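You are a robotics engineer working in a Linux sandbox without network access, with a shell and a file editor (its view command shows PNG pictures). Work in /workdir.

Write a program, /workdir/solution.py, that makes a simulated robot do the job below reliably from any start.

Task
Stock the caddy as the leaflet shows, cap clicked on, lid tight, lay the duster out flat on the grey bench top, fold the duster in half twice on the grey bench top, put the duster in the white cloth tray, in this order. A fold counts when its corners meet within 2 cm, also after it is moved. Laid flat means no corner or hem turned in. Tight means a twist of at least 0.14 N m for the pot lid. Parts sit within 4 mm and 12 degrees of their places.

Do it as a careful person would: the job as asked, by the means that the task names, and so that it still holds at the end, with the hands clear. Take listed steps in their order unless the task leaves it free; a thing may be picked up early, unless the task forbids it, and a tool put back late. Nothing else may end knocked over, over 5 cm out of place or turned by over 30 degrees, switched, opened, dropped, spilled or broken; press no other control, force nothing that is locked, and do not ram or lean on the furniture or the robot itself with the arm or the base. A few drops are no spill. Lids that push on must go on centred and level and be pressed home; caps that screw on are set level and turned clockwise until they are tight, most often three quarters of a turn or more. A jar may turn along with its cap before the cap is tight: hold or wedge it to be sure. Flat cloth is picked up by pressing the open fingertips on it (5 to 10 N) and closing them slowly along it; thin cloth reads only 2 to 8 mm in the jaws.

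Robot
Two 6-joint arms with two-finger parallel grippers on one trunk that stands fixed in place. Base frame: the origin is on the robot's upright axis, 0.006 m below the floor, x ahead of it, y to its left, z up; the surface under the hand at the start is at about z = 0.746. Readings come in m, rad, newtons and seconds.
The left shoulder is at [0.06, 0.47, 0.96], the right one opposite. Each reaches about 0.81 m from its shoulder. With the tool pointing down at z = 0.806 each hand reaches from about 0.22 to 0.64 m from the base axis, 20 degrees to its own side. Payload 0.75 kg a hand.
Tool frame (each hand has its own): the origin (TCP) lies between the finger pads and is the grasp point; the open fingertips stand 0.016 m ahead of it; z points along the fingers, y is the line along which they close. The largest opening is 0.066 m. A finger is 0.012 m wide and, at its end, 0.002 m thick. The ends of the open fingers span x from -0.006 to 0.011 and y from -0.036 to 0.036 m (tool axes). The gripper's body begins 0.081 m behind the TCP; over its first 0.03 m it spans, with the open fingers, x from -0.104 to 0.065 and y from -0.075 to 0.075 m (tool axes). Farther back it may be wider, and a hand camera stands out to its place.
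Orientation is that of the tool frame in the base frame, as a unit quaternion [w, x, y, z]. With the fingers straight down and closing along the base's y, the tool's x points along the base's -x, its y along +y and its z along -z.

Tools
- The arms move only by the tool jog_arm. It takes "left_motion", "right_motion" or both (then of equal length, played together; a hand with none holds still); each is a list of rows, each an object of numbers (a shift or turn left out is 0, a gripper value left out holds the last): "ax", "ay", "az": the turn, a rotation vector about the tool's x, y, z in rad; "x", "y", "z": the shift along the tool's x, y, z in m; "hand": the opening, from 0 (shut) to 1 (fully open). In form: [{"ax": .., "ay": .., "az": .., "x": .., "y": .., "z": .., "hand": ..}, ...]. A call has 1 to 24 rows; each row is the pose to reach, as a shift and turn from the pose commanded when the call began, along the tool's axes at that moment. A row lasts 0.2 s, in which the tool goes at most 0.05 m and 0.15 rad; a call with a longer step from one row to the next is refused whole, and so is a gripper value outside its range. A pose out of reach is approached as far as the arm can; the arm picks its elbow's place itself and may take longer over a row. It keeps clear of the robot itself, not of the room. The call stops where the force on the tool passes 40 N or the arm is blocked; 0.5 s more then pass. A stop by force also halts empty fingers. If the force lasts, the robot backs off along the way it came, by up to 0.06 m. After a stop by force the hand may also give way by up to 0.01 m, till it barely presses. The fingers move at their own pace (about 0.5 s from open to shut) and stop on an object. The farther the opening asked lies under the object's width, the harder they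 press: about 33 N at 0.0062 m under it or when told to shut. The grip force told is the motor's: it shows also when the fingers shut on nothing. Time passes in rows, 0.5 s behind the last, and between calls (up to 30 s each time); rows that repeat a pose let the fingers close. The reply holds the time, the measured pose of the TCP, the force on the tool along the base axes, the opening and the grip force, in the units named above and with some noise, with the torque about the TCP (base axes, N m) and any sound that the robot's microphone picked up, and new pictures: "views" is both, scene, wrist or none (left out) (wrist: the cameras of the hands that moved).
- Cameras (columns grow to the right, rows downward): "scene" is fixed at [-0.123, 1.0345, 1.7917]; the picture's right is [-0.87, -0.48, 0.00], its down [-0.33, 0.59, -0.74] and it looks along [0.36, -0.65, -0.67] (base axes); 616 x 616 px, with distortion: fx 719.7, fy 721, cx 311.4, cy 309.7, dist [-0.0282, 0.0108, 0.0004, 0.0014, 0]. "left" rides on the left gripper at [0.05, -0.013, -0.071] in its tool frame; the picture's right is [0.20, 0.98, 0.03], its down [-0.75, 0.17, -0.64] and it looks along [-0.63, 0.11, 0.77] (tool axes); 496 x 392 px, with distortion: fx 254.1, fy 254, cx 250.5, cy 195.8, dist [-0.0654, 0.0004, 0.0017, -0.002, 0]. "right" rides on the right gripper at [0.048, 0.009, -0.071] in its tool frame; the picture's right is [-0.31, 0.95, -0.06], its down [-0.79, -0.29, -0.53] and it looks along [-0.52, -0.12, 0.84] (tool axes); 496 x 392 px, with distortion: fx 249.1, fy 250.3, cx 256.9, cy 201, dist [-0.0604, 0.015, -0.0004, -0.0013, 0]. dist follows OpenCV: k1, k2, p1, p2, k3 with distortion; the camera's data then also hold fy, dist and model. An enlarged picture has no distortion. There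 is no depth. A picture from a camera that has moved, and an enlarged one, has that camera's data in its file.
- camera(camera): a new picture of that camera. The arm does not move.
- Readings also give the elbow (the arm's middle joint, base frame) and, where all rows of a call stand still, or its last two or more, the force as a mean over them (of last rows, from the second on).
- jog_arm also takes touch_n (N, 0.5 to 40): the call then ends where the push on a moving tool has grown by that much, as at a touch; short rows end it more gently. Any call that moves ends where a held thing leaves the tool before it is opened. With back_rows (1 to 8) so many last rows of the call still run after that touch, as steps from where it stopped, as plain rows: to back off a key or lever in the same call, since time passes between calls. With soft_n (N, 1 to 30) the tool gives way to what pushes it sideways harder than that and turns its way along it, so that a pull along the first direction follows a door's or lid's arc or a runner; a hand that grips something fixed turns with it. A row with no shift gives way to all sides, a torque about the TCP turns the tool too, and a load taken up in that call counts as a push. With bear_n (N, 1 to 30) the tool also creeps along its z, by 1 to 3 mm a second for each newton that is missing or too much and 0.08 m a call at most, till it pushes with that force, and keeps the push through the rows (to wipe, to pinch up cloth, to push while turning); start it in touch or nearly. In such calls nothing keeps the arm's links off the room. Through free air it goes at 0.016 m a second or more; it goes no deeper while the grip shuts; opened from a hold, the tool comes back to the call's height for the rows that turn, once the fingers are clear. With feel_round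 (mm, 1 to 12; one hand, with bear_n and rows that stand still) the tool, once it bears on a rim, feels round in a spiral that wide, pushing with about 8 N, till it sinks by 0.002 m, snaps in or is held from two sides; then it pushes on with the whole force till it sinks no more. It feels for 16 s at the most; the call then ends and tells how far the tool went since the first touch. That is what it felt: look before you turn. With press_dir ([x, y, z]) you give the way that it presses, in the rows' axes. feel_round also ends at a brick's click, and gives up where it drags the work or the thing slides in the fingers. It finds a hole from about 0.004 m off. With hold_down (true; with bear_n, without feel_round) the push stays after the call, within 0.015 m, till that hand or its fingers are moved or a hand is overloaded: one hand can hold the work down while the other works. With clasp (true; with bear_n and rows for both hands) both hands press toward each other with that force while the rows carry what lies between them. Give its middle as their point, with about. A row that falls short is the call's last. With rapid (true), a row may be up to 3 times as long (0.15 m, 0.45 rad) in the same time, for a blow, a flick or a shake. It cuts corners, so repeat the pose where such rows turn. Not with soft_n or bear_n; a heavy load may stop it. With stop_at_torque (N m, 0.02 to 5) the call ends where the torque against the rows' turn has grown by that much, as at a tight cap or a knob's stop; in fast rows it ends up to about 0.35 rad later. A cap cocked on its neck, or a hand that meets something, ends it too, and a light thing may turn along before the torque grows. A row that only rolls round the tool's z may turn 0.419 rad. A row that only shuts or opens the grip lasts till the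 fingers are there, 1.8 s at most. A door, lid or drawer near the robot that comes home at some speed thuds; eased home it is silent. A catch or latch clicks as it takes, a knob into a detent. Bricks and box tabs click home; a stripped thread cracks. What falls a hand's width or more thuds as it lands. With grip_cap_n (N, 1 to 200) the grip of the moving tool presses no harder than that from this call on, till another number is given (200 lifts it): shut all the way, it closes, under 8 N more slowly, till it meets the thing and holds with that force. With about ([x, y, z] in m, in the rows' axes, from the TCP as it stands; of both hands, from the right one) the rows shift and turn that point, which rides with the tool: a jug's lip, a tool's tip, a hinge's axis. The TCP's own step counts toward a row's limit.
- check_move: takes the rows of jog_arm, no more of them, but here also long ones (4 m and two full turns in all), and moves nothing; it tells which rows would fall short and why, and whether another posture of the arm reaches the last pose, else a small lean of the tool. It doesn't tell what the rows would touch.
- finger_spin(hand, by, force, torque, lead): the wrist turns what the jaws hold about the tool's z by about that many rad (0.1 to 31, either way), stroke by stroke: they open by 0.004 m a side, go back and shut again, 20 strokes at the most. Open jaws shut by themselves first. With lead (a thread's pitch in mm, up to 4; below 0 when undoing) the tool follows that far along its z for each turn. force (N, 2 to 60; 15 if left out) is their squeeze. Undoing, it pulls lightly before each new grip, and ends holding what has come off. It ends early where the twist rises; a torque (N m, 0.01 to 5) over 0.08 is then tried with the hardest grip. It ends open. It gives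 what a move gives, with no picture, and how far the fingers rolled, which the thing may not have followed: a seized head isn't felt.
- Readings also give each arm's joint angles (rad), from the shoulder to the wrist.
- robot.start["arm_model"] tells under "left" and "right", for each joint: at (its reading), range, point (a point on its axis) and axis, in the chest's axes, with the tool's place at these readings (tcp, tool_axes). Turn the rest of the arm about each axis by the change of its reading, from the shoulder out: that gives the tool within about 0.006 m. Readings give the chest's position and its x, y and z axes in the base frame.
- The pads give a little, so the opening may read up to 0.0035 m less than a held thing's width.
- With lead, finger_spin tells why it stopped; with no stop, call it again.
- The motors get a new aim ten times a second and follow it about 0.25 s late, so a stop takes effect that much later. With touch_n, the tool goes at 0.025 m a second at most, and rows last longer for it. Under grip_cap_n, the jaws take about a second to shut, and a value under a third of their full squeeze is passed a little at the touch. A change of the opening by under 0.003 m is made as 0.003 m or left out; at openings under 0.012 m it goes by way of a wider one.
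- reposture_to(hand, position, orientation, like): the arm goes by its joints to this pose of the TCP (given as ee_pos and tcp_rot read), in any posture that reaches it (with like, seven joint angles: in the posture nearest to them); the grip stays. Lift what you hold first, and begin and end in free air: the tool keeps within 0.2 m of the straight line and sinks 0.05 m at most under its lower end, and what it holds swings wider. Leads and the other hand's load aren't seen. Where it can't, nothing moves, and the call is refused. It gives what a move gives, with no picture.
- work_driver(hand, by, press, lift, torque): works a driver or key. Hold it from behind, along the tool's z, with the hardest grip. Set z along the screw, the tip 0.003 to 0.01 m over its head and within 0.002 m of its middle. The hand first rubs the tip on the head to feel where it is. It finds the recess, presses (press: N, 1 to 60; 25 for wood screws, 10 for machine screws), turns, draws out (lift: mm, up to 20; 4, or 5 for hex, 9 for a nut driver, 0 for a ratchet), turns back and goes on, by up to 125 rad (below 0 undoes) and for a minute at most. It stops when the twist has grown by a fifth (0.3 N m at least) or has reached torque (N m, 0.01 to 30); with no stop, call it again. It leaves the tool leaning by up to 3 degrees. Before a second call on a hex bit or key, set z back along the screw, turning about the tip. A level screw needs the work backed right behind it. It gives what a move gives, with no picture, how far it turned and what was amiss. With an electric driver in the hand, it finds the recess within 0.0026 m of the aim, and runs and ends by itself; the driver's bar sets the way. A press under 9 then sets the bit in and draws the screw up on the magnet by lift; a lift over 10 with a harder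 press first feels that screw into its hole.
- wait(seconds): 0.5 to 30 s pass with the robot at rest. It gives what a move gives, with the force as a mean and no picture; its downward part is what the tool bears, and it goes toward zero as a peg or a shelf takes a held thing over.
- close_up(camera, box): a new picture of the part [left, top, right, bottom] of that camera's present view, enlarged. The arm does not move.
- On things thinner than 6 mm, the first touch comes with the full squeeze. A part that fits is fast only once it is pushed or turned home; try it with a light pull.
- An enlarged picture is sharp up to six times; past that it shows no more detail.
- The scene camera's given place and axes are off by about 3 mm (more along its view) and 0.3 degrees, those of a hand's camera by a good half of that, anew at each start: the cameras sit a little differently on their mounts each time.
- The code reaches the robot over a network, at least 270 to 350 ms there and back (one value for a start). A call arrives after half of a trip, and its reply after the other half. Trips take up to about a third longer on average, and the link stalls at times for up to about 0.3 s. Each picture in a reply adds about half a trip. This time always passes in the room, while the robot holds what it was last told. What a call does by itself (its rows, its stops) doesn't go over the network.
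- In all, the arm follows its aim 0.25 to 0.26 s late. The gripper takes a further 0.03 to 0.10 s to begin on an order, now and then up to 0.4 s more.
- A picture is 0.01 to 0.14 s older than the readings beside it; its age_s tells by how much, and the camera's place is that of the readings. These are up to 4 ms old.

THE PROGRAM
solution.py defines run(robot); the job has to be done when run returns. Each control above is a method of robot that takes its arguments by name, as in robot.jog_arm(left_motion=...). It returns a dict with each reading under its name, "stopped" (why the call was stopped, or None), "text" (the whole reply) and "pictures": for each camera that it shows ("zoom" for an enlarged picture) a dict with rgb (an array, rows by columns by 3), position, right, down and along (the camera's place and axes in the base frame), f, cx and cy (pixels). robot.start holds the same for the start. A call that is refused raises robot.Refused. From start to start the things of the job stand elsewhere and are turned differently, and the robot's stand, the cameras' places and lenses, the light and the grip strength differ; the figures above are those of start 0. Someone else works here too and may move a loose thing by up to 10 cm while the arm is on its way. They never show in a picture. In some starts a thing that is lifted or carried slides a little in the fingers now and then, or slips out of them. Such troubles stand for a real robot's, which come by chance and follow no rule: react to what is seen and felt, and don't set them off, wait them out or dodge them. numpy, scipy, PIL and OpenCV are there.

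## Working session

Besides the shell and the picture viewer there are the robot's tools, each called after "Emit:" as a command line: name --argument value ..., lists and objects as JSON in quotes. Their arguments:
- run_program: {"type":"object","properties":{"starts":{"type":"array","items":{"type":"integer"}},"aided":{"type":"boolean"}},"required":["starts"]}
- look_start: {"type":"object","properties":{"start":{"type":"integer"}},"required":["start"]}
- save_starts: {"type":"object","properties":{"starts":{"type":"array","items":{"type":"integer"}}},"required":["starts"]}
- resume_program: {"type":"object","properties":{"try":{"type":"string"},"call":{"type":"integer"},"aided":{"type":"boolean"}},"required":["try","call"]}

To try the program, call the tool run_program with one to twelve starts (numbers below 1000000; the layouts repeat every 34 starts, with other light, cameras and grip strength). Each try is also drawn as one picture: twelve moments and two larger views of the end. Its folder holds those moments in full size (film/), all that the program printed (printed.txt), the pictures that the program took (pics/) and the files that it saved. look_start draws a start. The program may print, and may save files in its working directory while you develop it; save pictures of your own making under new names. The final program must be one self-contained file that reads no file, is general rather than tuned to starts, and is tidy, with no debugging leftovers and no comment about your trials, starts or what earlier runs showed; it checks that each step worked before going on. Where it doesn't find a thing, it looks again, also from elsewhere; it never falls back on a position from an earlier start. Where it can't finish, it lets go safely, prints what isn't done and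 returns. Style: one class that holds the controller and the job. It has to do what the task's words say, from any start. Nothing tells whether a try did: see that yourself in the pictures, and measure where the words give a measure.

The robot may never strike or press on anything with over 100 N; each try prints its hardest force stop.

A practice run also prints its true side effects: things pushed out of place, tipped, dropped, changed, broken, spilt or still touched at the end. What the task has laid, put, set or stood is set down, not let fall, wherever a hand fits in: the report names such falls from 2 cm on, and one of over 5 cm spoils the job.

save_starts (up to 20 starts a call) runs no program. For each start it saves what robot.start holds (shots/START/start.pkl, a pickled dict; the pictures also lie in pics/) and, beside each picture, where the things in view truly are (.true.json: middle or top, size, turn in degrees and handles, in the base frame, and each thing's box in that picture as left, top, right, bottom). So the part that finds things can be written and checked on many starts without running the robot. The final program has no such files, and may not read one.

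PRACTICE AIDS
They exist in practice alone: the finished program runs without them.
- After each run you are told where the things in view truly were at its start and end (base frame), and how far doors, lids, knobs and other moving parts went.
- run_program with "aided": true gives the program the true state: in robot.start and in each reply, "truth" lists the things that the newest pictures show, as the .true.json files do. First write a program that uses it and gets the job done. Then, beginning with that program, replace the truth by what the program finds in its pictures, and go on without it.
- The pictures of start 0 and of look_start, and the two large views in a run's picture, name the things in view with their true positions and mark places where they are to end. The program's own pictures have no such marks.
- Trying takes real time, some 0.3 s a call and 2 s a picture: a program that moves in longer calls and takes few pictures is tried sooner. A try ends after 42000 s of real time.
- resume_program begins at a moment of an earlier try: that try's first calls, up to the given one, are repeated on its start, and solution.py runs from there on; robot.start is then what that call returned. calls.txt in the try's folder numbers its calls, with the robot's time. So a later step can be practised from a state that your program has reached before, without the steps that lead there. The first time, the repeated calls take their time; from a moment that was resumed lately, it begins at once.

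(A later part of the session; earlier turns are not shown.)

View /workdir/tmp/o.png

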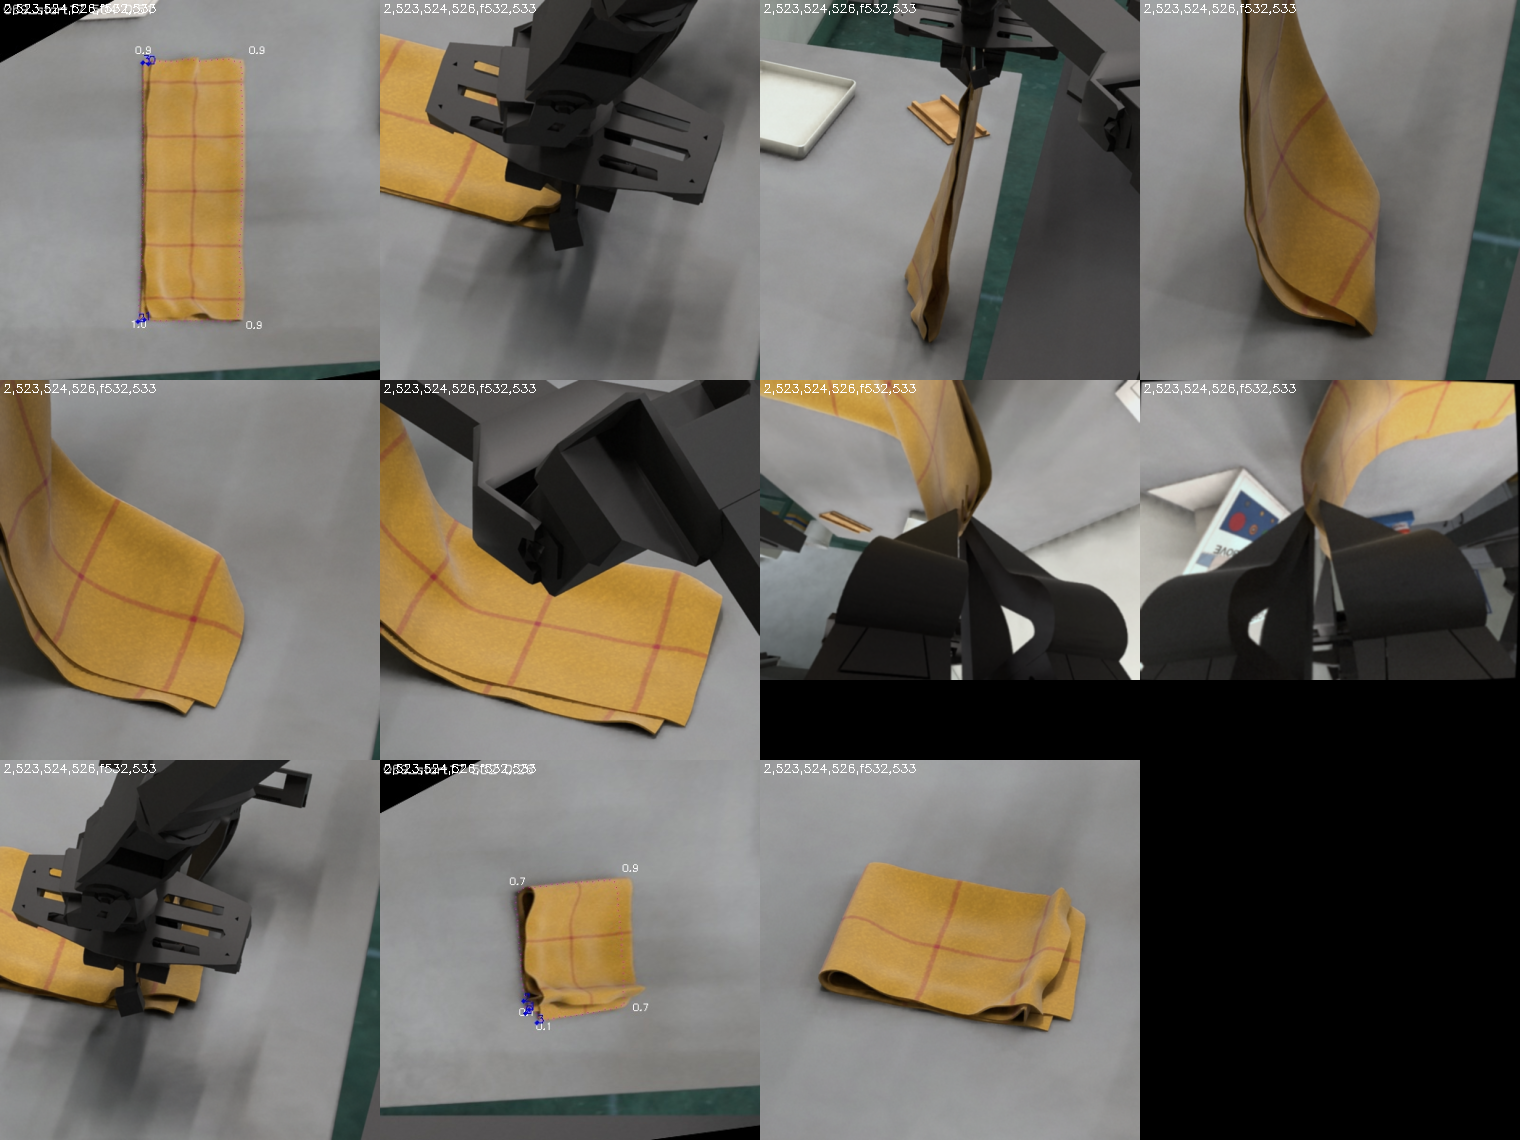

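```bash
cd /workdir && cat tmp/middle_fold.txt; for r in 05{4,5,6,7,8,9} 060; do echo "== $r"; grep -h 'VARIANT\|pinch\|SNAP\|GAP' runs/${r}_*/notes.txt | cut -c1-190 | tail -9; done
```

```text
    def lay_down(self, ends, way, drop):
        """Lower cloth that hangs from the fingers while they go along a way, so that it lies out behind them; let go."""
        def trailed(height, back, lean):
            return {hand: pose(turn(lean * np.cross(UP, way)) @ tips[:3, :3], tips[:3, 3] + height * UP - back * way)
                    for hand, tips in ends.items()}

        self.sweep([trailed(drop + 0.04, drop + 0.09, 0.0)])
        self.snap('over', self.place["duster"][:3, 3] - 0.15 * way, (0.2, 0.3, 0.2))  #D
        self.sweep([trailed(drop - 0.005, drop + 0.055, 0.0), trailed(drop - 0.035, drop, 0.1),
                    trailed(0.025, 0.03, 0.6), trailed(0.01, 0.0, 0.6)], 0.014)
        self.check_hold(ends)
        self.snap('laid', self.place["duster"][:3, 3], (0.2, 0.3, 0.02))  #D
        self.play({hand: [self.aim[hand]] for hand in ends}, dict.fromkeys(ends, 0.018))
        self.sweep([trailed(0.025, -0.04, 0.6), trailed(0.09, -0.05, 0.3)], 0.015, touching=False)

    def fold(self, rim, spots, across, drop, crease, width, thickness):
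        """Lift the duster at some spots of its middle line, so that it hangs double, and lay it down so.

        The new crease comes to lie at the given pose, whose x axis points away from the loose edges.
        """
        middle = np.mean(list(spots.values()), 0)
        move = shifted(hinge(swing(across, crease[:3, 0]), middle), crease[:3, 3] - middle)
        stances = {hand: self.stance(hand, spot, across, [move]) for hand, spot in spots.items()}
        if not all(stances.values()):
            raise RuntimeError("the duster is out of reach")
        stances = self.take_aim({hand: stance[1] for hand, stance in stances.items()}, rim)
        self.pinch(stances, width, V.get("f", 11.0), thickness=thickness)
        self.snap('pinched', self.place["duster"][:3, 3], (0.2, 0.36, 0.02))  #D
        stances = {hand: shifted(tips, 0.012 * flat(middle - tips[:3, 3])) for hand, tips in stances.items()}
        self.sweep([self.raised(stances, drop + 0.045)])
        self.check_hold(stances)
        self.crease, self.place["duster"] = crease, shifted(crease, -drop / 2 * crease[:3, 0])
        self.lay_down({hand: move @ tips for hand, tips in stances.items()}, crease[:3, 0], drop)

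    def fold_lengthwise(self):
        """Hang the duster by its near hem, lay its far half down the other way up, and the near half back over it."""
        rim = self.see_duster()
        grips = self.hem_grips(rim)
        if not grips:
            raise RuntimeError("the duster's corners are out of reach")
        span, side = self.hang(rim, *grips), grips[2]
        self.sweep([self.hem_poses(self.site, span, *stop) for stop in [
            (0.0, 0.28, 1, -0.15), (0.06, 0.225, 1, -0.15), (0.14, 0.16, 1, -0.1), (0.22, 0.09, 1, -0.1)]], 0.016)
        rim = even_ring(box_corners(DUSTER_SIZE)[3::-1]) + 0.002 * UP
        lying = side * rim[:, 0] > 0.04
        edges = [(rim[lying], unit(np.roll(rim, -1, 0) - np.roll(rim, 1, 0))[lying], "cloth")]
        site = shifted(self.site, -0.05 * side * self.site[:3, 0])
        views = [self.look("scene", carry(site, 1.3 * rim))]
        site, shares, _ = fit_pose(views, lambda eye: edges, site, [0, 0, 0.05, 0.02, 0.015, 0], (0.04, 0.025, 0.012, 0.006))
        self.draw(views[0], lambda eye: edges, site, 'cloth'); self.note('cloth hem', shares, carry(site, box_corners(DUSTER_SIZE)[:4])[:, :2].ravel() * 1000, self.own())  #D
        for hand in HANDS: self.look(hand); self.note(' SNAP ')  #D
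        self.lay_hem(site, span, [(0.16, 0.11, 1), (0.1, 0.1, 1), (0.06, 0.08, 0.85, 0.18)])
        self.place["duster"] = shifted(site, side * DUSTER_SIZE[0] / 4 * site[:3, 0])

    def fold_across(self):
        rim = self.see_duster()
        frame = self.frame_of(rim, -self.site[:3, 1])
        self.fold(rim, {"right": carry(frame, [-V.get("o2", 0.007), V.get("s2", 0.02), 0])}, frame[:3, 0], DUSTER_SIZE[1] / 2 - 0.025,
                  self.site @ pose(about_z(-np.pi / 2), [-0.01, -0.12, 0]), OPENING, 0.0025)

== 054
[490 953.5] pinch right 0.066 11.0 0.0036 [ 1.6 -2.1  7.9] [ 4.55 -3.38  3.68] [ 412.44 -104.44] lean 0.0
[491 953.5]    SNAP pinched [[449, 173, 2], [465, -131, 1], [442, -137, 12], [469, 163, 3]] [0.0657, 0.0036]
[493 958.4]    SNAP hang [[474, 37, 3], [449, -18, 286], [435, -9, 280], [484, 9, 26]] [0.0657, 0.0036]
[498 974.2]    SNAP half [[420, 110, 5], [347, -87, 90], [362, -85, 84], [396, 106, 0]] [0.0657, 0.0036]
[500 980.3]    SNAP down [[415, 111, 7], [436, 56, 21], [447, 56, 21], [383, 101, 0]] [0.0657, 0.0034]
[502 983.4]    SNAP open [[400, 108, 5], [413, 43, 32], [414, 50, 31], [366, 91, 0]] [0.0657, 0.0659]
[504 986.0]    SNAP up [[400, 108, 5], [414, 44, 31], [417, 52, 28], [366, 91, 0]] [0.0657, 0.0659]
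[512 1000.3] cloth area 0.189 sides [161. 104. 142. 196.] dent 42 | (0.21, 55) [[402, 109, 9], [416, 49, 27], [415, 49, 24], [369, 97, 1]] ('GAP', [36, 3, 64, 70, 63, 72])
[513 1000.3]    SNAP end [[402, 109, 9], [416, 49, 27], [415, 49, 24], [369, 97, 1]] [0.0657, 0.0659]
== 055
[478 927.9] pinch right 0.046 10.0 0.008 [5.3 3.8 3.1] [-1.28  1.5   3.4 ] [ 531.04 -158.33] lean 0.0
[482 942.2]    SNAP released [[277, 169, 5], [287, -176, 3], [297, -158, 23], [314, 137, 22]] [0.0162, 0.0158] [np.float64(71.1), np.float64(74.1)]
[485 947.9]    SNAP swept [[258, 150, 0], [256, -207, 6], [262, -194, 16], [255, 147, 4]] [0.0084, 0.0076] [np.float64(3.7), np.float64(3.8)]
[488 952.3]    SNAP pressed [[258, 150, 4], [258, -204, 4], [261, -192, 16], [266, 139, 27]] [0.0084, 0.0076] [np.float64(79.8), np.float64(78.8)]
[490 956.6]    SNAP later [[258, 150, 4], [258, -204, 4], [261, -192, 16], [266, 139, 27]] [0.0084, 0.0076] [np.float64(80.1), np.float64(78.8)]
[495 965.4]    SNAP ironed [[257, 149, 4], [257, -204, 4], [260, -194, 16], [265, 140, 26]] [0.0084, 0.0076] [np.float64(79.6), np.float64(80.4)]
[499 973.3] cloth area 0.491 sides [358. 133. 359. 133.] dent 5 | (0.5, 26) [[257, 149, 4], [257, -204, 4], [260, -194, 16], [265, 140, 26]] ('GAP', [25, 15, 353, 334, 343, 344])
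[500 973.3]    SNAP end [[257, 149, 4], [257, -204, 4], [260, -194, 16], [265, 140, 26]] [0.0659, 0.0655] [np.float64(309.8), np.float64(292.9)]
[501 973.3]    SNAP end [[257, 149, 4], [257, -204, 4], [260, -194, 16], [265, 140, 26]] [0.0659, 0.0655] [np.float64(309.8), np.float64(292.9)]
== 056
[473 918.7] pinch left 0.044 8.0 0.0023 [ 7.8 -8.  -2.7] [-2.97 -4.04  2.49] [519.41 148.78] lean 0.0
[473 918.7] pinch right 0.044 8.0 0.0017 [ 7.   6.4 -1.2] [-3.87  5.96  3.9 ] [ 529.72 -156.9 ] lean 0.0
[477 932.9]    SNAP released [[280, 161, 5], [292, -190, 3], [278, -174, 13], [318, 129, 18]] [0.0164, 0.0155] [71, 71]
[482 941.9]    SNAP opened [[261, 158, 0], [269, -200, 6], [251, -188, 1], [260, 165, 3]] [0.0456, 0.0458] [3, 3]
[484 945.2]    SNAP shut [[290, 131, 0], [304, -167, 5], [293, -166, 0], [288, 139, 3]] [0.005, 0.0017] [2, 3]
[486 948.4]    SNAP opened [[262, 157, 0], [267, -203, 4], [249, -188, 1], [261, 165, 4]] [0.0456, 0.0451] [3, 3]
[491 958.5] cloth area 0.493 sides [359. 138. 355. 132.] dent 13 | (0.51, 14) [[259, 154, 3], [267, -203, 5], [248, -190, 0], [260, 157, 11]] ('GAP', [8, 23, 357, 347, 344, 360])
[492 958.5]    SNAP end [[259, 154, 3], [267, -203, 5], [248, -190, 0], [260, 157, 11]] [0.0657, 0.0657] [309, 292]
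[493 958.5]    SNAP end [[259, 154, 3], [267, -203, 5], [248, -190, 0], [260, 157, 11]] [0.0657, 0.0657] [309, 292]
== 057
[473 911.3] pinch left 0.044 8.0 0.0023 [ 2.4 -2.4 -1.2] [-1.87 -0.26  3.5 ] [489.45 155.9 ] lean 0.25
[473 911.3] pinch right 0.044 8.0 0.0025 [-1.1 -0.1 -1.9] [1.08 2.37 5.88] [ 499.96 -165.16] lean 0.25
[474 911.3]    SNAP pinched [[273, 158, 4], [291, -191, 3], [497, -181, 1], [499, 172, 0]] [0.0023, 0.0025] [3, 5]
[476 916.2]    SNAP down [[271, 157, 4], [284, -190, 3], [330, -185, 12], [338, 165, 5]] [0.0021, 0.0025] [11, 11]
[479 925.0]    SNAP released [[276, 158, 4], [239, -188, 3], [276, -182, 19], [333, 157, 6]] [0.0143, 0.0134] [13, 12]
[484 934.9]    SNAP opened [[253, 151, 0], [193, -183, -27], [332, -187, 11], [281, 151, 4]] [0.0592, 0.0598] [2, 4]
[487 939.6]    SNAP shut [[281, 166, 3], [223, -184, 3], [351, -182, 8], [336, 156, 4]] [0.0023, 0.0034] [2, 4]
[493 952.7] cloth area 0.464 sides [343. 130. 360. 134.] dent 23 | (0.48, 19) [[236, 151, 0], [196, -182, -34], [324, -191, 0], [276, 150, 5]] ('GAP', [40, 132, 337, 344, 353, 343])
[494 952.7]    SNAP end [[236, 151, 0], [196, -182, -34], [324, -191, 0], [276, 150, 5]] [0.0659, 0.0655] [305, 291]
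== 058
[471 906.0]    SNAP over [[273, 161, 4], [278, -187, 2], [549, -181, 0], [539, 171, 0]] [0.0439, 0.0441] [[517.0, 149.0, 18.0], [528.0, -160.0, 19.0]]
[474 909.5]    SNAP touch [[273, 161, 4], [278, -187, 2], [550, -180, 0], [539, 171, 0]] [0.0439, 0.0441] [[520.0, 150.0, 2.0], [530.0, -155.0, 4.0]]
[476 911.4]    SNAP 0.044 [[273, 161, 4], [278, -187, 2], [550, -180, 0], [539, 171, 0]] [0.0439, 0.0439] [[520.0, 149.0, 1.0], [530.0, -156.0, 3.0]]
[478 913.8]    SNAP 0.032 [[274, 164, 4], [278, -183, 3], [542, -174, 0], [535, 167, 0]] [0.0313, 0.0307] [[520.0, 150.0, 1.0], [527.0, -154.0, 3.0]]
[480 916.2]    SNAP 0.02 [[277, 167, 4], [281, -179, 3], [536, -168, 0], [529, 160, 0]] [0.0206, 0.0202] [[518.0, 147.0, 1.0], [525.0, -152.0, 3.0]]
[482 918.7]    SNAP 0.008 [[279, 170, 4], [282, -177, 3], [524, -159, 0], [516, 148, 0]] [0.0082, 0.0073] [[510.0, 139.0, 1.0], [519.0, -148.0, 3.0]]
[484 920.6]    SNAP 0.0 [[279, 170, 4], [282, -177, 3], [519, -155, 0], [514, 146, 0]] [0.0023, 0.0] [[509.0, 139.0, 1.0], [519.0, -148.0, 3.0]]
[486 922.6]    SNAP up [[279, 170, 4], [282, -177, 3], [542, -173, 4], [504, 140, 5]] [0.0023, 0.0] [[502.0, 135.0, 15.0], [511.0, -140.0, 16.0]]
== 059
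[490 958.6] pinch right 0.066 11.0 0.0038 [-5.6 -4.8  5. ] [1.88 0.14 5.12] [ 446.85 -102.42] lean 0.15
[491 958.6]    SNAP pinched [[449, 168, 2], [473, -113, 0], [463, -116, 2], [469, 158, 3]] [0.0034, 0.0038] [[359, -100, 6], [449, -102, 5]]
[493 963.5]    SNAP hang [[438, 33, 4], [465, 22, 271], [462, 4, 297], [467, 36, 21]] [0.0034, 0.0038] [[355, 20, 299], [446, 17, 295]]
[495 968.0]    SNAP turned [[282, -24, 0], [262, -50, 259], [251, -59, 284], [294, -54, 16]] [0.0034, 0.0036] [[268, 46, 296], [269, -45, 294]]
[498 975.5]    SNAP half [[271, -24, 6], [485, -52, 74], [474, -62, 98], [304, -58, 2]] [0.0034, 0.0036] [[492, 43, 111], [493, -45, 109]]
[500 980.9]    SNAP down [[275, -29, 6], [362, -19, 1], [342, -29, 7], [307, -61, 2]] [0.0034, 0.0038] [[367, 71, 10], [362, -15, 13]]
[502 984.0]    SNAP open [[284, -48, 4], [371, -22, 1], [307, -25, 5], [323, -75, 1]] [0.0659, 0.0659] [[337, 73, 6], [337, -20, 8]]
[507 993.9] cloth area 0.264 sides [178. 150. 195. 142.] dent 34 | (0.28, 35) [[284, -48, 4], [371, -21, 3], [306, -25, 6], [323, -75, 2]] ('GAP', [47, 65, 91, 52, 31, 72])
[508 993.9]    SNAP end [[284, -48, 4], [371, -21, 3], [306, -25, 6], [323, -75, 2]] [0.0659, 0.0659] [[83, 797, 310], [411, -172, 293]]
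== 060
[490 952.1]    SNAP ear [[285, 150, 4], [297, -195, 2], [382, -180, 6], [333, 117, 22]] [0.0657, 0.0659] [308, 293]
[496 968.2]    SNAP opened [[252, 172, 2], [299, -180, 4], [292, -170, 3], [293, 151, 12]] [0.0462, 0.0659] [2, 293]
[498 971.3]    SNAP shut [[296, 149, 5], [301, -178, 4], [294, -168, 3], [324, 122, 13]] [0.0021, 0.0659] [1, 293]
[504 984.0] cloth area 0.493 sides [355. 138. 358. 133.] dent 8 | (0.51, 19) [[249, 174, 4], [298, -177, 4], [291, -167, 3], [294, 149, 19]] ('GAP', [53, 12, 354, 316, 343, 326])
[505 984.0]    SNAP ear [[249, 174, 4], [298, -177, 4], [291, -167, 3], [294, 149, 19]] [0.0657, 0.0659] [310, 293]
[510 994.7]    SNAP opened [[247, 146, 4], [270, -209, 5], [260, -199, 6], [290, 118, 19]] [0.0657, 0.046] [310, 3]
[512 997.8]    SNAP shut [[250, 144, 4], [297, -171, 5], [309, -153, 36], [291, 114, 19]] [0.0657, 0.0021] [310, 3]
[517 1005.6] cloth area 0.49 sides [355. 136. 354. 133.] dent 9 | (0.5, 19) [[249, 144, 4], [266, -211, 4], [259, -202, 6], [291, 114, 19]] ('GAP', [53, 11, 355, 317, 346, 326])
[527 1028.4] cloth area 0.475 sides [336. 138. 356. 134.] dent 12 | (0.49, 24) [[556, 96, 4], [228, 25, 4], [235, 34, 6], [538, 48, 20]] ('GAP', [53, 11, 335, 303, 326, 311])
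```

```bash
cd /workdir && cat > tmp/w7.py <<'EOF'
STATE='/workdir/runs/062_start17/state_488_fold1.pkl'
def fold(j, rim, site):
    F=j.frame_of(rim, site[:3, 0]);R=F[:3,:3];half=np.ptp(carry(inverse(F),rim_box(rim))[:,1])/2;st={};ways={};W={}
    for h in HANDS:
        out=-SENSE[h]*R[:,1]
        if V[h[0]]=='top': W[h]=.066;st[h]=j.stance(h,F[:3,3]+(half-V['s'+h[0]])*out,R[:,0],[],F)[1];ways[h]=0*out
        else: W[h]=V['w'+h[0]];st[h]=j.stance(h,F[:3,3]+(half+.005-W[h])*out,out,[pose(np.eye(3),W[h]/2*out)])[1];ways[h]=out
    if V['l']==V['r']=='top':
        st=j.take_aim(st,rim);j.touch_down(st,.066);j.gather(st,.066,V['f'])
    else:
        for h in HANDS:
            out=-SENSE[h]*R[:,1];s={h:st[h]}
            if h=='left': s=j.take_aim(s,rim);M=s[h]@inverse(st[h])
            else: s={h:M@st[h]};j.follow({h:j.route(h,j.posture(h,j.within_reach(h,s[h][:3,:3],s[h][:3,3]+.06*UP+.04*out)))},{h:W[h]})
            if V[h[0]]=='top': j.touch_down(s,W[h]);j.gather(s,W[h],V['f']);st[h]=s[h]
            else:
                tl={h:pose(turn(.07*np.cross(UP,out))@s[h][:3,:3],s[h][:3,3]+.003*UP)}
                j.touch_down(j.raised(tl,.002,ways,W[h]/2),W[h]);j.gather(tl,W[h],2.5,ways)
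                st[h]=pose(turn(V.get('t',.8)*np.cross(UP,out))@swing(s[h][:3,2],-UP)@s[h][:3,:3],s[h][:3,3]+.006*UP);j.sweep([{h:st[h]}])
    j.snap('pinched',F[:3,3],(.25,.15,.03))
    def at(x,h,lean=0): return {k:site@pose(about_y(lean),[x,0,h])@inverse(F)@t for k,t in st.items()}
    j.place['duster']=site;drop=.177-(.03 if V['l']=='top' else .01)
    j.sweep([j.raised(st,.12),at(-.26,drop+.03)],.016);j.snap('hanging',carry(site,[-.25,0,0]),(.2,.2,.2))
    j.sweep([at(-.22,drop-.005),at(-.15,drop-.03,.1),at(-.1,drop-.06,.3)],.016);j.snap('drag',carry(site,[-.15,0,0]),(.2,.2,.1))
    j.sweep([at(-.04,.04,.5),at(0,.01,.5)],.016);j.snap('down',carry(site,[-.08,0,0]),(.2,.2,.03))
    j.play({h:[j.aim[h]]*4 for h in HANDS},dict.fromkeys(HANDS,.025))
    j.sweep([j.raised(at(.02,.035,.5),0,{h:-SENSE[h]*.03*site[:3,1] for h in HANDS}),j.raised(at(.02,.09,.5),0,{h:-SENSE[h]*.06*site[:3,1] for h in HANDS})],touching=False)
    j.place["duster"] = shifted(site, -.08 * site[:3, 0])
def experiment(j):
    V.update(next_variant())
    rim=j.see_duster()
    j.swivel(rim,j.frame_of(rim,EY),pose(about_z(-.04),[.43,.0,j.level]));j.mark('turned')
    fold(j,j.see_duster(),pose(np.eye(3),[.51,0,j.level]))
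    j.see_duster();j.snap('end',j.place['duster'][:3,3],(.2,.2,.02));j.mark('fold2')
EOF
sed -i 's/def at(x,h,lean=0): return {k:site@pose(about_y(lean),\[x,0,h\])@inverse(F)@t/def at(x,h,lean=0): return {k:site@pose(about_y(lean),[x,0,h])@pose(about_z(np.pi),0)@inverse(F)@t/; s/F=j.frame_of(rim, site\[:3, 0\])/F=j.frame_of(rim, EX)/; s/pose(np.eye(3),\[.51,0,j.level\])/pose(about_z(np.pi),[.31,0,j.level])/; s/-SENSE\[h\]\*.03\*site\[:3,1\]/-SENSE[h]*.03*EY/; s/-SENSE\[h\]\*.06\*site\[:3,1\]/-SENSE[h]*.06*EY/; s/,\.5)/,.35)/g' tmp/w7.py
cat > tmp/queue.txt <<'EOF'
l='top',r='top',sl=.027,sr=.018,f=7.
l='side',r='top',wl=.052,sr=.018,f=7.
EOF
python build.py tmp/w7.py
```

```text
(no output)
```

Emit:
resume_program --try "062_start17" --call 488 --aided true

```text
start 17: the program ran to its end; ended at 1028 s after 38 calls; force stops 0; side effects: none; picture: runs/070_start17/film.png
truly, at the start (base frame, m): care caddy middle [0.447, 0.421, 0.752], turned -176.0 degrees; spray can middle [0.344, 0.3, 0.787], turned -62.0 degrees; grease pot middle [0.417, 0.064, 0.763], turned -90.0 degrees; oil bottle middle [0.582, 0.212, 0.787], turned -16.0 degrees; wire brush middle [0.379, -0.407, 0.75], turned -100.0 degrees; brass rod middle [0.337, -0.397, 0.753], turned -137.0 degrees; polishing stone middle [0.29, -0.384, 0.749], turned -136.0 degrees; can cap middle [0.518, 0.177, 0.75], turned -3.0 degrees; pot lid middle [0.34, -0.014, 0.743], turned 128.0 degrees; duster middle [0.508, -0.099, 0.755], its own corners [[0.42, -0.053, 0.737], [0.438, -0.172, 0.737], [0.585, -0.078, 0.737], [0.544, 0.025, 0.737]], 28% lying open; grey bench top top [0.559, -0.054, 0.737], turned -87.0 degrees; white cloth tray top [0.609, -0.384, 0.741], turned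 -95.0 degrees; cloth tray middle [0.609, -0.384, 0.749], turned -95.0 degrees; tool rest middle [0.337, -0.456, 0.743], turned -137.0 degrees
truly, at the end (base frame, m): care caddy middle [0.447, 0.422, 0.752], turned -177.0 degrees; spray can middle [0.511, 0.407, 0.794], turned -41.0 degrees; grease pot middle [0.389, 0.399, 0.77], turned 146.0 degrees; oil bottle middle [0.453, 0.404, 0.794], turned 2.0 degrees; wire brush middle [0.509, 0.456, 0.799], turned -177.0 degrees; brass rod middle [0.45, 0.453, 0.799], turned 21.0 degrees; polishing stone middle [0.386, 0.45, 0.794], turned 93.0 degrees; can cap middle [0.511, 0.407, 0.838], turned 19.0 degrees; pot lid middle [0.389, 0.399, 0.793], turned -70.0 degrees; duster middle [0.378, 0.004, 0.742], its own corners [[0.463, 0.069, 0.743], [0.441, 0.077, 0.737], [0.454, 0.079, 0.737], [0.462, 0.074, 0.738]], 25% lying open; grey bench top top [0.559, -0.054, 0.737], turned -87.0 degrees; white cloth tray top [0.609, -0.384, 0.741], turned -95.0 degrees; tool rest middle [0.337, -0.456, 0.743], turned -137.0 degrees; cloth tray middle [0.609, -0.384, 0.749], turned -95.0 degrees
```

Emit:
resume_program --try "062_start17" --call 488 --aided true

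```text
start 17: the program ran to its end; ended at 1041 s after 40 calls; force stops 0; side effects: none; picture: runs/071_start17/film.png
truly, at the start (base frame, m): care caddy middle [0.447, 0.421, 0.752], turned -176.0 degrees; spray can middle [0.344, 0.3, 0.787], turned -62.0 degrees; grease pot middle [0.417, 0.064, 0.763], turned -90.0 degrees; oil bottle middle [0.582, 0.212, 0.787], turned -16.0 degrees; wire brush middle [0.379, -0.407, 0.75], turned -100.0 degrees; brass rod middle [0.337, -0.397, 0.753], turned -137.0 degrees; polishing stone middle [0.29, -0.384, 0.749], turned -136.0 degrees; can cap middle [0.518, 0.177, 0.75], turned -3.0 degrees; pot lid middle [0.34, -0.014, 0.743], turned 128.0 degrees; duster middle [0.508, -0.099, 0.755], its own corners [[0.42, -0.053, 0.737], [0.438, -0.172, 0.737], [0.585, -0.078, 0.737], [0.544, 0.025, 0.737]], 28% lying open; grey bench top top [0.559, -0.054, 0.737], turned -87.0 degrees; white cloth tray top [0.609, -0.384, 0.741], turned -95.0 degrees; cloth tray middle [0.609, -0.384, 0.749], turned -95.0 degrees; tool rest middle [0.337, -0.456, 0.743], turned -137.0 degrees
truly, at the end (base frame, m): care caddy middle [0.447, 0.422, 0.752], turned -177.0 degrees; spray can middle [0.511, 0.407, 0.794], turned -41.0 degrees; grease pot middle [0.389, 0.399, 0.77], turned 146.0 degrees; oil bottle middle [0.453, 0.404, 0.794], turned 2.0 degrees; wire brush middle [0.509, 0.456, 0.799], turned -177.0 degrees; brass rod middle [0.45, 0.453, 0.799], turned 21.0 degrees; polishing stone middle [0.386, 0.45, 0.794], turned 93.0 degrees; can cap middle [0.511, 0.407, 0.838], turned 19.0 degrees; pot lid middle [0.389, 0.399, 0.793], turned -70.0 degrees; duster middle [0.375, -0.007, 0.744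], its own corners [[0.466, 0.061, 0.739], [0.422, 0.063, 0.739], [0.429, 0.074, 0.742], [0.465, 0.066, 0.737]], 27% lying open; grey bench top top [0.559, -0.054, 0.737], turned -87.0 degrees
  self.outlook("right", aside, 0.4, np.pi / 2 - bearing(aside - SHOULDER["right"])))
              ^^^^^^^^^^^^^^^^^^^^^^^^^^^^^^^^^^^^^^^^^^^^^^^^^^^^^^^^^^^^^^^^^^^^^^^^^^^^^^^^^^
  File "solution.py", line 969, in park
    self.follow(paths, {hand: OPENING for hand in paths if not self.held[hand]})
    ~~~~~~~~~~~^^^^^^^^^^^^^^^^^^^^^^^^^^^^^^^^^^^^^^^^^^^^^^^^^^^^^^^^^^^^^^^^^
  File "solution.py", line 847, in follow
    raise RuntimeError(reply["stopped"])
RuntimeError: stopped in row 15 (left hand): the arm was blocked (hand on the other arm); the commanded pose is now the measured one
```

```bash
cd /workdir && C=7 W=280 tmp/g.sh 070 071 | tail -40
```

```text
[513 999.5]    SNAP pinched [[578, 62, 5], [291, 68, 6], [289, 77, 0], [581, 69, 1]] [0.0038, 0.0036] [5, 6]
[515 1004.6]    SNAP hanging [[581, 56, 25], [557, 58, 24], [564, 69, 21], [569, 59, 17]] [0.0038, 0.0036] [171, 175]
[517 1008.7]    SNAP drag [[517, 65, 4], [485, 74, 0], [502, 76, 0], [514, 70, 1]] [0.0038, 0.0036] [87, 86]
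[518 1012.2]    >> jog_arm None | right hand out of reach, approached as far as the arm can: row 8 (row 8: joint 6 at its end (1 is at the shoulder); short by 0.008 m and 0.017 rad)
[519 1012.2]    SNAP down [[460, 70, 6], [438, 78, 0], [451, 80, 0], [459, 75, 1]] [0.0038, 0.0036] [20, 24]
[521 1015.5]    >> jog_arm None | left hand out of reach, approached as far as the arm can: row 1 (row 1: joint 6 at its end (1 is at the shoulder); short by 0.014 m and 0.087 rad)
[523 1026.9] RESYNC right [ -5.81 -47.57  60.84  10.97 -30.88   1.57]
[525 1026.9] cloth area 0.249 sides [178. 136. 169. 144.] dent 8 | (0.25, 27) [[460, 70, 6], [438, 78, 0], [451, 80, 0], [459, 75, 1]] ('GAP', [7, 13, 24, 9, 14, 21])
[526 1026.9]    SNAP end [[460, 70, 6], [438, 78, 0], [451, 80, 0], [459, 75, 1]] [0.0659, 0.0655] [315, 304]
VARIANT l='side',r='top',wl=.052,sr=.018,f=7.
[492 950.2] cloth area 0.493 sides [356. 135. 358. 134.] dent 4 | (0.51, 17) [[369, 167, 4], [357, -185, 6], [347, -186, 0], [360, 169, 1]] ('GAP', [9, 11, 352, 355, 353, 354])
[504 981.2] cloth area 0.497 sides [355. 136. 358. 135.] dent 5 | (0.51, 16) [[608, 64, 4], [256, 57, 6], [254, 66, 0], [609, 73, 1]] ('GAP', [9, 11, 352, 355, 354, 353])
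[512 1001.6] pinch left 0.052 2.5 0.0063 [ 5.2 -6.2 -2.5] [-0.03  1.53  2.26] [436.8   20.69] lean 0.1564
[518 1021.1] pinch right 0.066 7.0 0.0063 [1.5 2.2 7.3] [1.76 3.24 6.57] [438.6  -50.65] lean 0.56
[519 1021.1]    SNAP pinched [[595, 21, 4], [271, 15, 6], [267, 25, 0], [598, 29, 1]] [0.0044, 0.0063] [6, 6]
[521 1026.2]    SNAP hanging [[612, 66, 61], [517, 57, 63], [540, 68, 55], [587, 68, 51]] [0.0044, 0.0036] [198, 193]
[523 1030.3]    SNAP drag [[501, 60, 4], [446, 59, 0], [456, 70, 0], [498, 65, 0]] [0.0044, 0.0036] [110, 105]
[524 1033.8]    >> jog_arm None | right hand out of reach, approached as far as the arm can: row 9 (row 9: joint 6 at its end (1 is at the shoulder); short by 0.008 m and 0.017 rad)
[525 1033.8]    SNAP down [[463, 62, 2], [418, 64, 2], [425, 75, 5], [462, 67, 0]] [0.0044, 0.0036] [22, 22]
[527 1037.1]    >> jog_arm None | right hand out of reach, approached as far as the arm can: row 2 (row 2: joint 6 at its end (1 is at the shoulder); short by 0.01 m and 0.017 rad)
[528 1041.0]    >> jog_arm stopped in row 15 (left hand): the arm was blocked (hand on the other arm); the commanded pose is now the measured one | 
[528 1041.0] Traceback (most recent call last):
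  File "solution.py", line 2505, in run
    try: experiment(job)
         ~~~~~~~~~~^^^^^
  File "solution.py", line 2549, in experiment
    j.see_duster();j.snap('end',j.place['duster'][:3,3],(.2,.2,.02));j.mark('fold2')
    ~~~~~~~~~~~~^^
  File "solution.py", line 1979, in see_duster
    self.park(level_grid(centre, 0.22, 0.04).reshape(-1, 3),
    ~~~~~~~~~^^^^^^^^^^^^^^^^^^^^^^^^^^^^^^^^^^^^^^^^^^^^^^^
              self.outlook("right", aside, 0.4, np.pi / 2 - bearing(aside - SHOULDER["right"])))
              ^^^^^^^^^^^^^^^^^^^^^^^^^^^^^^^^^^^^^^^^^^^^^^^^^^^^^^^^^^^^^^^^^^^^^^^^^^^^^^^^^^
  File "solution.py", line 969, in park
    self.follow(paths, {hand: OPENING for hand in paths if not self.held[hand]})
    ~~~~~~~~~~~^^^^^^^^^^^^^^^^^^^^^^^^^^^^^^^^^^^^^^^^^^^^^^^^^^^^^^^^^^^^^^^^^
  File "solution.py", line 847, in follow
    raise RuntimeError(reply["stopped"])
RuntimeError: stopped in row 15 (left hand): the arm was blocked (hand on the other arm); the commanded pose is now the measured one
```

View /workdir/tmp/o.png

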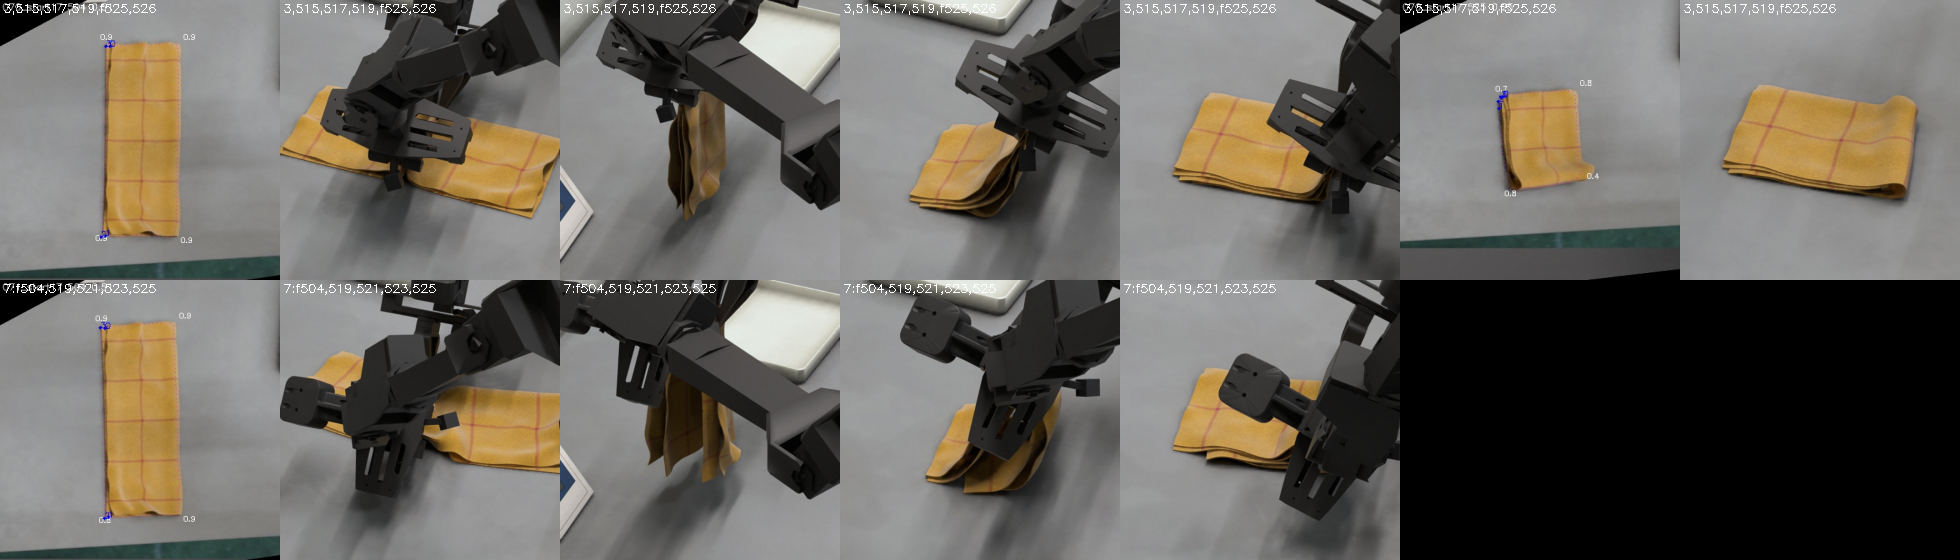

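```bash
cd /workdir && cat > tmp/w7.py <<'EOF'
STATE='/workdir/runs/062_start17/state_488_fold1.pkl'
def fold(j, rim, site):
    F=j.frame_of(rim, site[:3,0])@pose(np.eye(3),V['o']*EX);R=F[:3,:3];half=np.ptp(carry(inverse(F),rim_box(rim))[:,1])/2;st={}
    def mv(x,h,lean=0): return site@pose(about_y(-lean),[x,0,h])@inverse(F)
    def at(*a): return {k:mv(*a)@t for k,t in st.items()}
    L=V['L']
    for h in HANDS: st[h]=j.stance(h,F[:3,3]-SENSE[h]*(half-V['s'+h[0]])*R[:,1],R[:,0],[mv(0,.015,L)],F)[1]
    st=j.take_aim(st,rim);j.touch_down(st,.066);j.gather(st,.066,V['f'])
    j.snap('pinched',F[:3,3],(.25,.15,.03))
    j.place['duster']=site
    j.sweep([j.raised(st,.12),at(.26,.177)],.016);j.snap('hanging',carry(site,[.25,0,0]),(.2,.2,.2))
    P=V['P'];j.sweep([at(x,h,l*L) for x,h,l in P[:3]],.016);j.snap('drag',carry(site,[.17,0,0]),(.2,.2,.1))
    j.sweep([at(x,h,l*L) for x,h,l in P[3:]],.016);j.snap('down',carry(site,[.08,0,0]),(.2,.2,.03))
    j.play({h:[j.aim[h]]*4 for h in HANDS},dict.fromkeys(HANDS,.025))
    j.sweep([j.raised(at(-.01,.04,L),0,{h:-SENSE[h]*.03*EY for h in HANDS}),j.raised(at(0,.09,0),0,{h:-SENSE[h]*.1*EY for h in HANDS})],touching=False)
    j.place["duster"] = shifted(site, .08 * site[:3, 0])
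def experiment(j):
    V.update(next_variant())
    rim=j.see_duster()
    j.swivel(rim,j.frame_of(rim,EY),pose(about_z(-.04),[.43,.0,j.level]));j.mark('turned')
    fold(j,j.see_duster(),pose(np.eye(3),[.315,0,j.level]))
    j.see_duster();j.snap('end',j.place['duster'][:3,3],(.2,.2,.02));j.mark('fold2')
EOF
cat > tmp/e.py <<'EOF'
from dev.util import *
import pickle
j=Job.__new__(Job);j.__dict__.update(pickle.load(open('runs/062_start17/state_488_fold1.pkl','rb')));j.note=print
F=pose(np.eye(3),[.43,0,j.level]);site=pose(np.eye(3),[.315,0,j.level])
for h in HANDS:
  for flip in (-1,1):
    for lean in (.42,.56,.7,.84):
      t=pose(pointing_down(flip*np.pi/2,lean,SENSE[h]*np.pi/2),F[:3,3]-SENSE[h]*.045*EY);tool=t@pose(np.eye(3),-TIPS)
      print(h,flip,lean,'wall',round((SENSE[h]*carry(inverse(F)@tool,hand_points(.02))[:,1]).max(),3),j.posture(h,tool).round(2),*[(j.posture(h,T)[3:].round(2),round(j.clearance(h,j.posture(h,T),.02,('duster',)),3)) for L in (0,.35,.6) for T in [site@pose(about_y(-L),[0,0,.015])@inverse(F)@tool]])
EOF
python tmp/e.py | sed 's/array//g; s/np.float64//g'
```

```text
left -1 0.42 wall 0.009 [ 0.73  0.82  1.41  0.54  0.64 -1.18] (([ 0.62,  0.42, -1.12]), (0.013)) (([-0.69,  0.08,  0.14]), (0.009)) (([-1.89,  0.31,  1.32]), (0.007))
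left -1 0.56 wall -0.012 [ 0.69  0.8   1.51  0.84  0.56 -1.48] (([ 1.1 ,  0.35, -1.62]), (0.013)) (([2.93, 0.07, 2.75]), (0.009)) (([-2.53,  0.35,  1.91]), (0.006))
left -1 0.7 wall -0.034 [ 0.65  0.81  1.58  1.17  0.55 -1.83] (([ 1.6 ,  0.4 , -2.15]), (0.012)) (([2.72, 0.29, 2.92]), (0.008)) (([-2.97,  0.49,  2.27]), (0.006))
left -1 0.84 wall -0.043 [ 0.61  0.83  1.63  1.47  0.61 -2.14] (([ 1.93,  0.53, -2.51]), (0.012)) (([2.64, 0.51, 2.93]), (0.008)) (([3.05, 0.66, 2.45]), (0.006))
left 1 0.42 wall -0.025 [0.73 0.82 1.43 0.55 0.63 1.94] (([0.64, 0.41, 1.99]), (0.014)) (([-0.77,  0.06, -2.94]), (0.01)) (([-1.94,  0.31, -1.77]), (0.007))
left 1 0.56 wall -0.04 [0.68 0.8  1.53 0.85 0.56 1.63] (([1.13, 0.35, 1.48]), (0.013)) (([ 2.92,  0.09, -0.38]), (0.009)) (([-2.57,  0.36, -1.2 ]), (0.007))
left 1 0.7 wall -0.042 [0.64 0.81 1.59 1.19 0.55 1.29] (([1.63, 0.4 , 0.95]), (0.013)) (([ 2.72,  0.31, -0.23]), (0.009)) (([-2.99,  0.5 , -0.86]), (0.007))
left 1 0.84 wall -0.042 [0.61 0.84 1.64 1.49 0.62 0.98] (([1.95, 0.54, 0.6 ]), (0.009)) (([ 2.64,  0.53, -0.22]), (0.0)) (([ 3.04,  0.68, -0.69]), (-0.004))
right -1 0.42 wall -0.025 [0.73 0.84 1.4  0.51 0.69 1.9 ] (([0.6 , 0.47, 1.94]), (0.014)) (([-0.72,  0.11, -3.08]), (0.01)) (([-1.97,  0.35, -1.85]), (0.007))
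right -1 0.56 wall -0.04 [0.69 0.83 1.49 0.8  0.61 1.6 ] (([1.07, 0.4 , 1.44]), (0.013)) (([ 2.82,  0.12, -0.38]), (0.009)) (([-2.61,  0.39, -1.26]), (0.007))
right -1 0.7 wall -0.042 [0.65 0.83 1.56 1.13 0.61 1.26] (([1.57, 0.45, 0.93]), (0.013)) (([ 2.66,  0.34, -0.27]), (0.009)) (([-3.04,  0.54, -0.91]), (0.007))
right -1 0.84 wall -0.042 [0.61 0.86 1.61 1.43 0.67 0.95] (([1.89, 0.58, 0.57]), (0.009)) (([ 2.58,  0.56, -0.26]), (0.0)) (([ 2.99,  0.71, -0.74]), (-0.004))
right 1 0.42 wall 0.009 [ 0.73  0.84  1.37  0.49  0.7  -1.22] (([ 0.58,  0.48, -1.17]), (0.013)) (([-0.66,  0.13,  0.  ]), (0.009)) (([-1.92,  0.35,  1.25]), (0.007))
right 1 0.56 wall -0.012 [ 0.69  0.83  1.47  0.79  0.62 -1.52] (([ 1.04,  0.41, -1.65]), (0.013)) (([2.83, 0.11, 2.76]), (0.009)) (([-2.57,  0.38,  1.85]), (0.006))
right 1 0.7 wall -0.034 [ 0.65  0.83  1.55  1.12  0.61 -1.86] (([ 1.54,  0.45, -2.17]), (0.012)) (([2.65, 0.33, 2.89]), (0.008)) (([-3.01,  0.52,  2.22]), (0.006))
right 1 0.84 wall -0.043 [ 0.62  0.85  1.6   1.42  0.66 -2.17] (([ 1.87,  0.57, -2.54]), (0.012)) (([2.59, 0.55, 2.89]), (0.008)) (([3. , 0.7, 2.4]), (0.006))
```

```bash
cd /workdir && sed -i 's/\[.315,0,j.level\]/[.3,0,j.level]/' tmp/w7.py && cat > tmp/queue.txt <<'EOF'
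o=.007,L=0,sl=.027,sr=.018,f=7.,P=[(.22,.142,0),(.15,.117,0),(.1,.087,0),(.04,.04,0),(0,.012,0)]
o=.007,L=0,sl=.027,sr=.018,f=7.,P=[(.235,.142,0),(.185,.11,0),(.14,.07,0),(.09,.025,0),(0,.012,0)]
EOF
python build.py tmp/w7.py
```

```text
(no output)
```

Emit:
resume_program --try "062_start17" --call 488 --aided true

```text
start 17: the program ran to its end; ended at 1030 s after 38 calls; force stops 0; side effects: none; picture: runs/072_start17/film.png
truly, at the start (base frame, m): care caddy middle [0.447, 0.421, 0.752], turned -176.0 degrees; spray can middle [0.344, 0.3, 0.787], turned -62.0 degrees; grease pot middle [0.417, 0.064, 0.763], turned -90.0 degrees; oil bottle middle [0.582, 0.212, 0.787], turned -16.0 degrees; wire brush middle [0.379, -0.407, 0.75], turned -100.0 degrees; brass rod middle [0.337, -0.397, 0.753], turned -137.0 degrees; polishing stone middle [0.29, -0.384, 0.749], turned -136.0 degrees; can cap middle [0.518, 0.177, 0.75], turned -3.0 degrees; pot lid middle [0.34, -0.014, 0.743], turned 128.0 degrees; duster middle [0.508, -0.099, 0.755], its own corners [[0.42, -0.053, 0.737], [0.438, -0.172, 0.737], [0.585, -0.078, 0.737], [0.544, 0.025, 0.737]], 28% lying open; grey bench top top [0.559, -0.054, 0.737], turned -87.0 degrees; white cloth tray top [0.609, -0.384, 0.741], turned -95.0 degrees; cloth tray middle [0.609, -0.384, 0.749], turned -95.0 degrees; tool rest middle [0.337, -0.456, 0.743], turned -137.0 degrees
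truly, at the end (base frame, m): care caddy middle [0.447, 0.422, 0.752], turned -177.0 degrees; spray can middle [0.511, 0.407, 0.794], turned -41.0 degrees; grease pot middle [0.389, 0.399, 0.77], turned 146.0 degrees; oil bottle middle [0.453, 0.404, 0.794], turned 2.0 degrees; wire brush middle [0.509, 0.456, 0.799], turned -177.0 degrees; brass rod middle [0.45, 0.453, 0.799], turned 21.0 degrees; polishing stone middle [0.386, 0.45, 0.794], turned 93.0 degrees; can cap middle [0.511, 0.407, 0.838], turned 19.0 degrees; pot lid middle [0.389, 0.399, 0.793], turned -70.0 degrees; duster middle [0.364, 0.001, 0.741], its own corners [[0.426, 0.071, 0.747], [0.444, 0.072, 0.737], [0.475, 0.049, 0.738], [0.449, 0.053, 0.746]], 28% lying open; grey bench top top [0.559, -0.054, 0.737], turned -87.0 degrees; white cloth tray top [0.609, -0.384, 0.741], turned -95.0 degrees; tool rest middle [0.337, -0.456, 0.743], turned -137.0 degrees; cloth tray middle [0.609, -0.384, 0.749], turned -95.0 degrees
```

Emit:
resume_program --try "062_start17" --call 488 --aided true

```text
start 17: the program ran to its end; ended at 1030 s after 38 calls; force stops 0; side effects: none; picture: runs/073_start17/film.png
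truly, at the start (base frame, m): care caddy middle [0.447, 0.421, 0.752], turned -176.0 degrees; spray can middle [0.344, 0.3, 0.787], turned -62.0 degrees; grease pot middle [0.417, 0.064, 0.763], turned -90.0 degrees; oil bottle middle [0.582, 0.212, 0.787], turned -16.0 degrees; wire brush middle [0.379, -0.407, 0.75], turned -100.0 degrees; brass rod middle [0.337, -0.397, 0.753], turned -137.0 degrees; polishing stone middle [0.29, -0.384, 0.749], turned -136.0 degrees; can cap middle [0.518, 0.177, 0.75], turned -3.0 degrees; pot lid middle [0.34, -0.014, 0.743], turned 128.0 degrees; duster middle [0.508, -0.099, 0.755], its own corners [[0.42, -0.053, 0.737], [0.438, -0.172, 0.737], [0.585, -0.078, 0.737], [0.544, 0.025, 0.737]], 28% lying open; grey bench top top [0.559, -0.054, 0.737], turned -87.0 degrees; white cloth tray top [0.609, -0.384, 0.741], turned -95.0 degrees; cloth tray middle [0.609, -0.384, 0.749], turned -95.0 degrees; tool rest middle [0.337, -0.456, 0.743], turned -137.0 degrees
truly, at the end (base frame, m): care caddy middle [0.447, 0.422, 0.752], turned -177.0 degrees; spray can middle [0.511, 0.407, 0.794], turned -41.0 degrees; grease pot middle [0.389, 0.399, 0.77], turned 146.0 degrees; oil bottle middle [0.453, 0.404, 0.794], turned 2.0 degrees; wire brush middle [0.509, 0.456, 0.799], turned -177.0 degrees; brass rod middle [0.45, 0.453, 0.799], turned 21.0 degrees; polishing stone middle [0.386, 0.45, 0.794], turned 93.0 degrees; can cap middle [0.511, 0.407, 0.838], turned 19.0 degrees; pot lid middle [0.389, 0.399, 0.793], turned -70.0 degrees; duster middle [0.367, 0.011, 0.743], its own corners [[0.43, 0.089, 0.749], [0.441, 0.058, 0.737], [0.45, 0.079, 0.737], [0.434, 0.092, 0.745]], 26% lying open; grey bench top top [0.559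, -0.054, 0.737], turned -87.0 degrees; white cloth tray top [0.609, -0.384, 0.741], turned -95.0 degrees; tool rest middle [0.337, -0.456, 0.743], turned -137.0 degrees; cloth tray middle [0.609, -0.384, 0.749], turned -95.0 degrees
```

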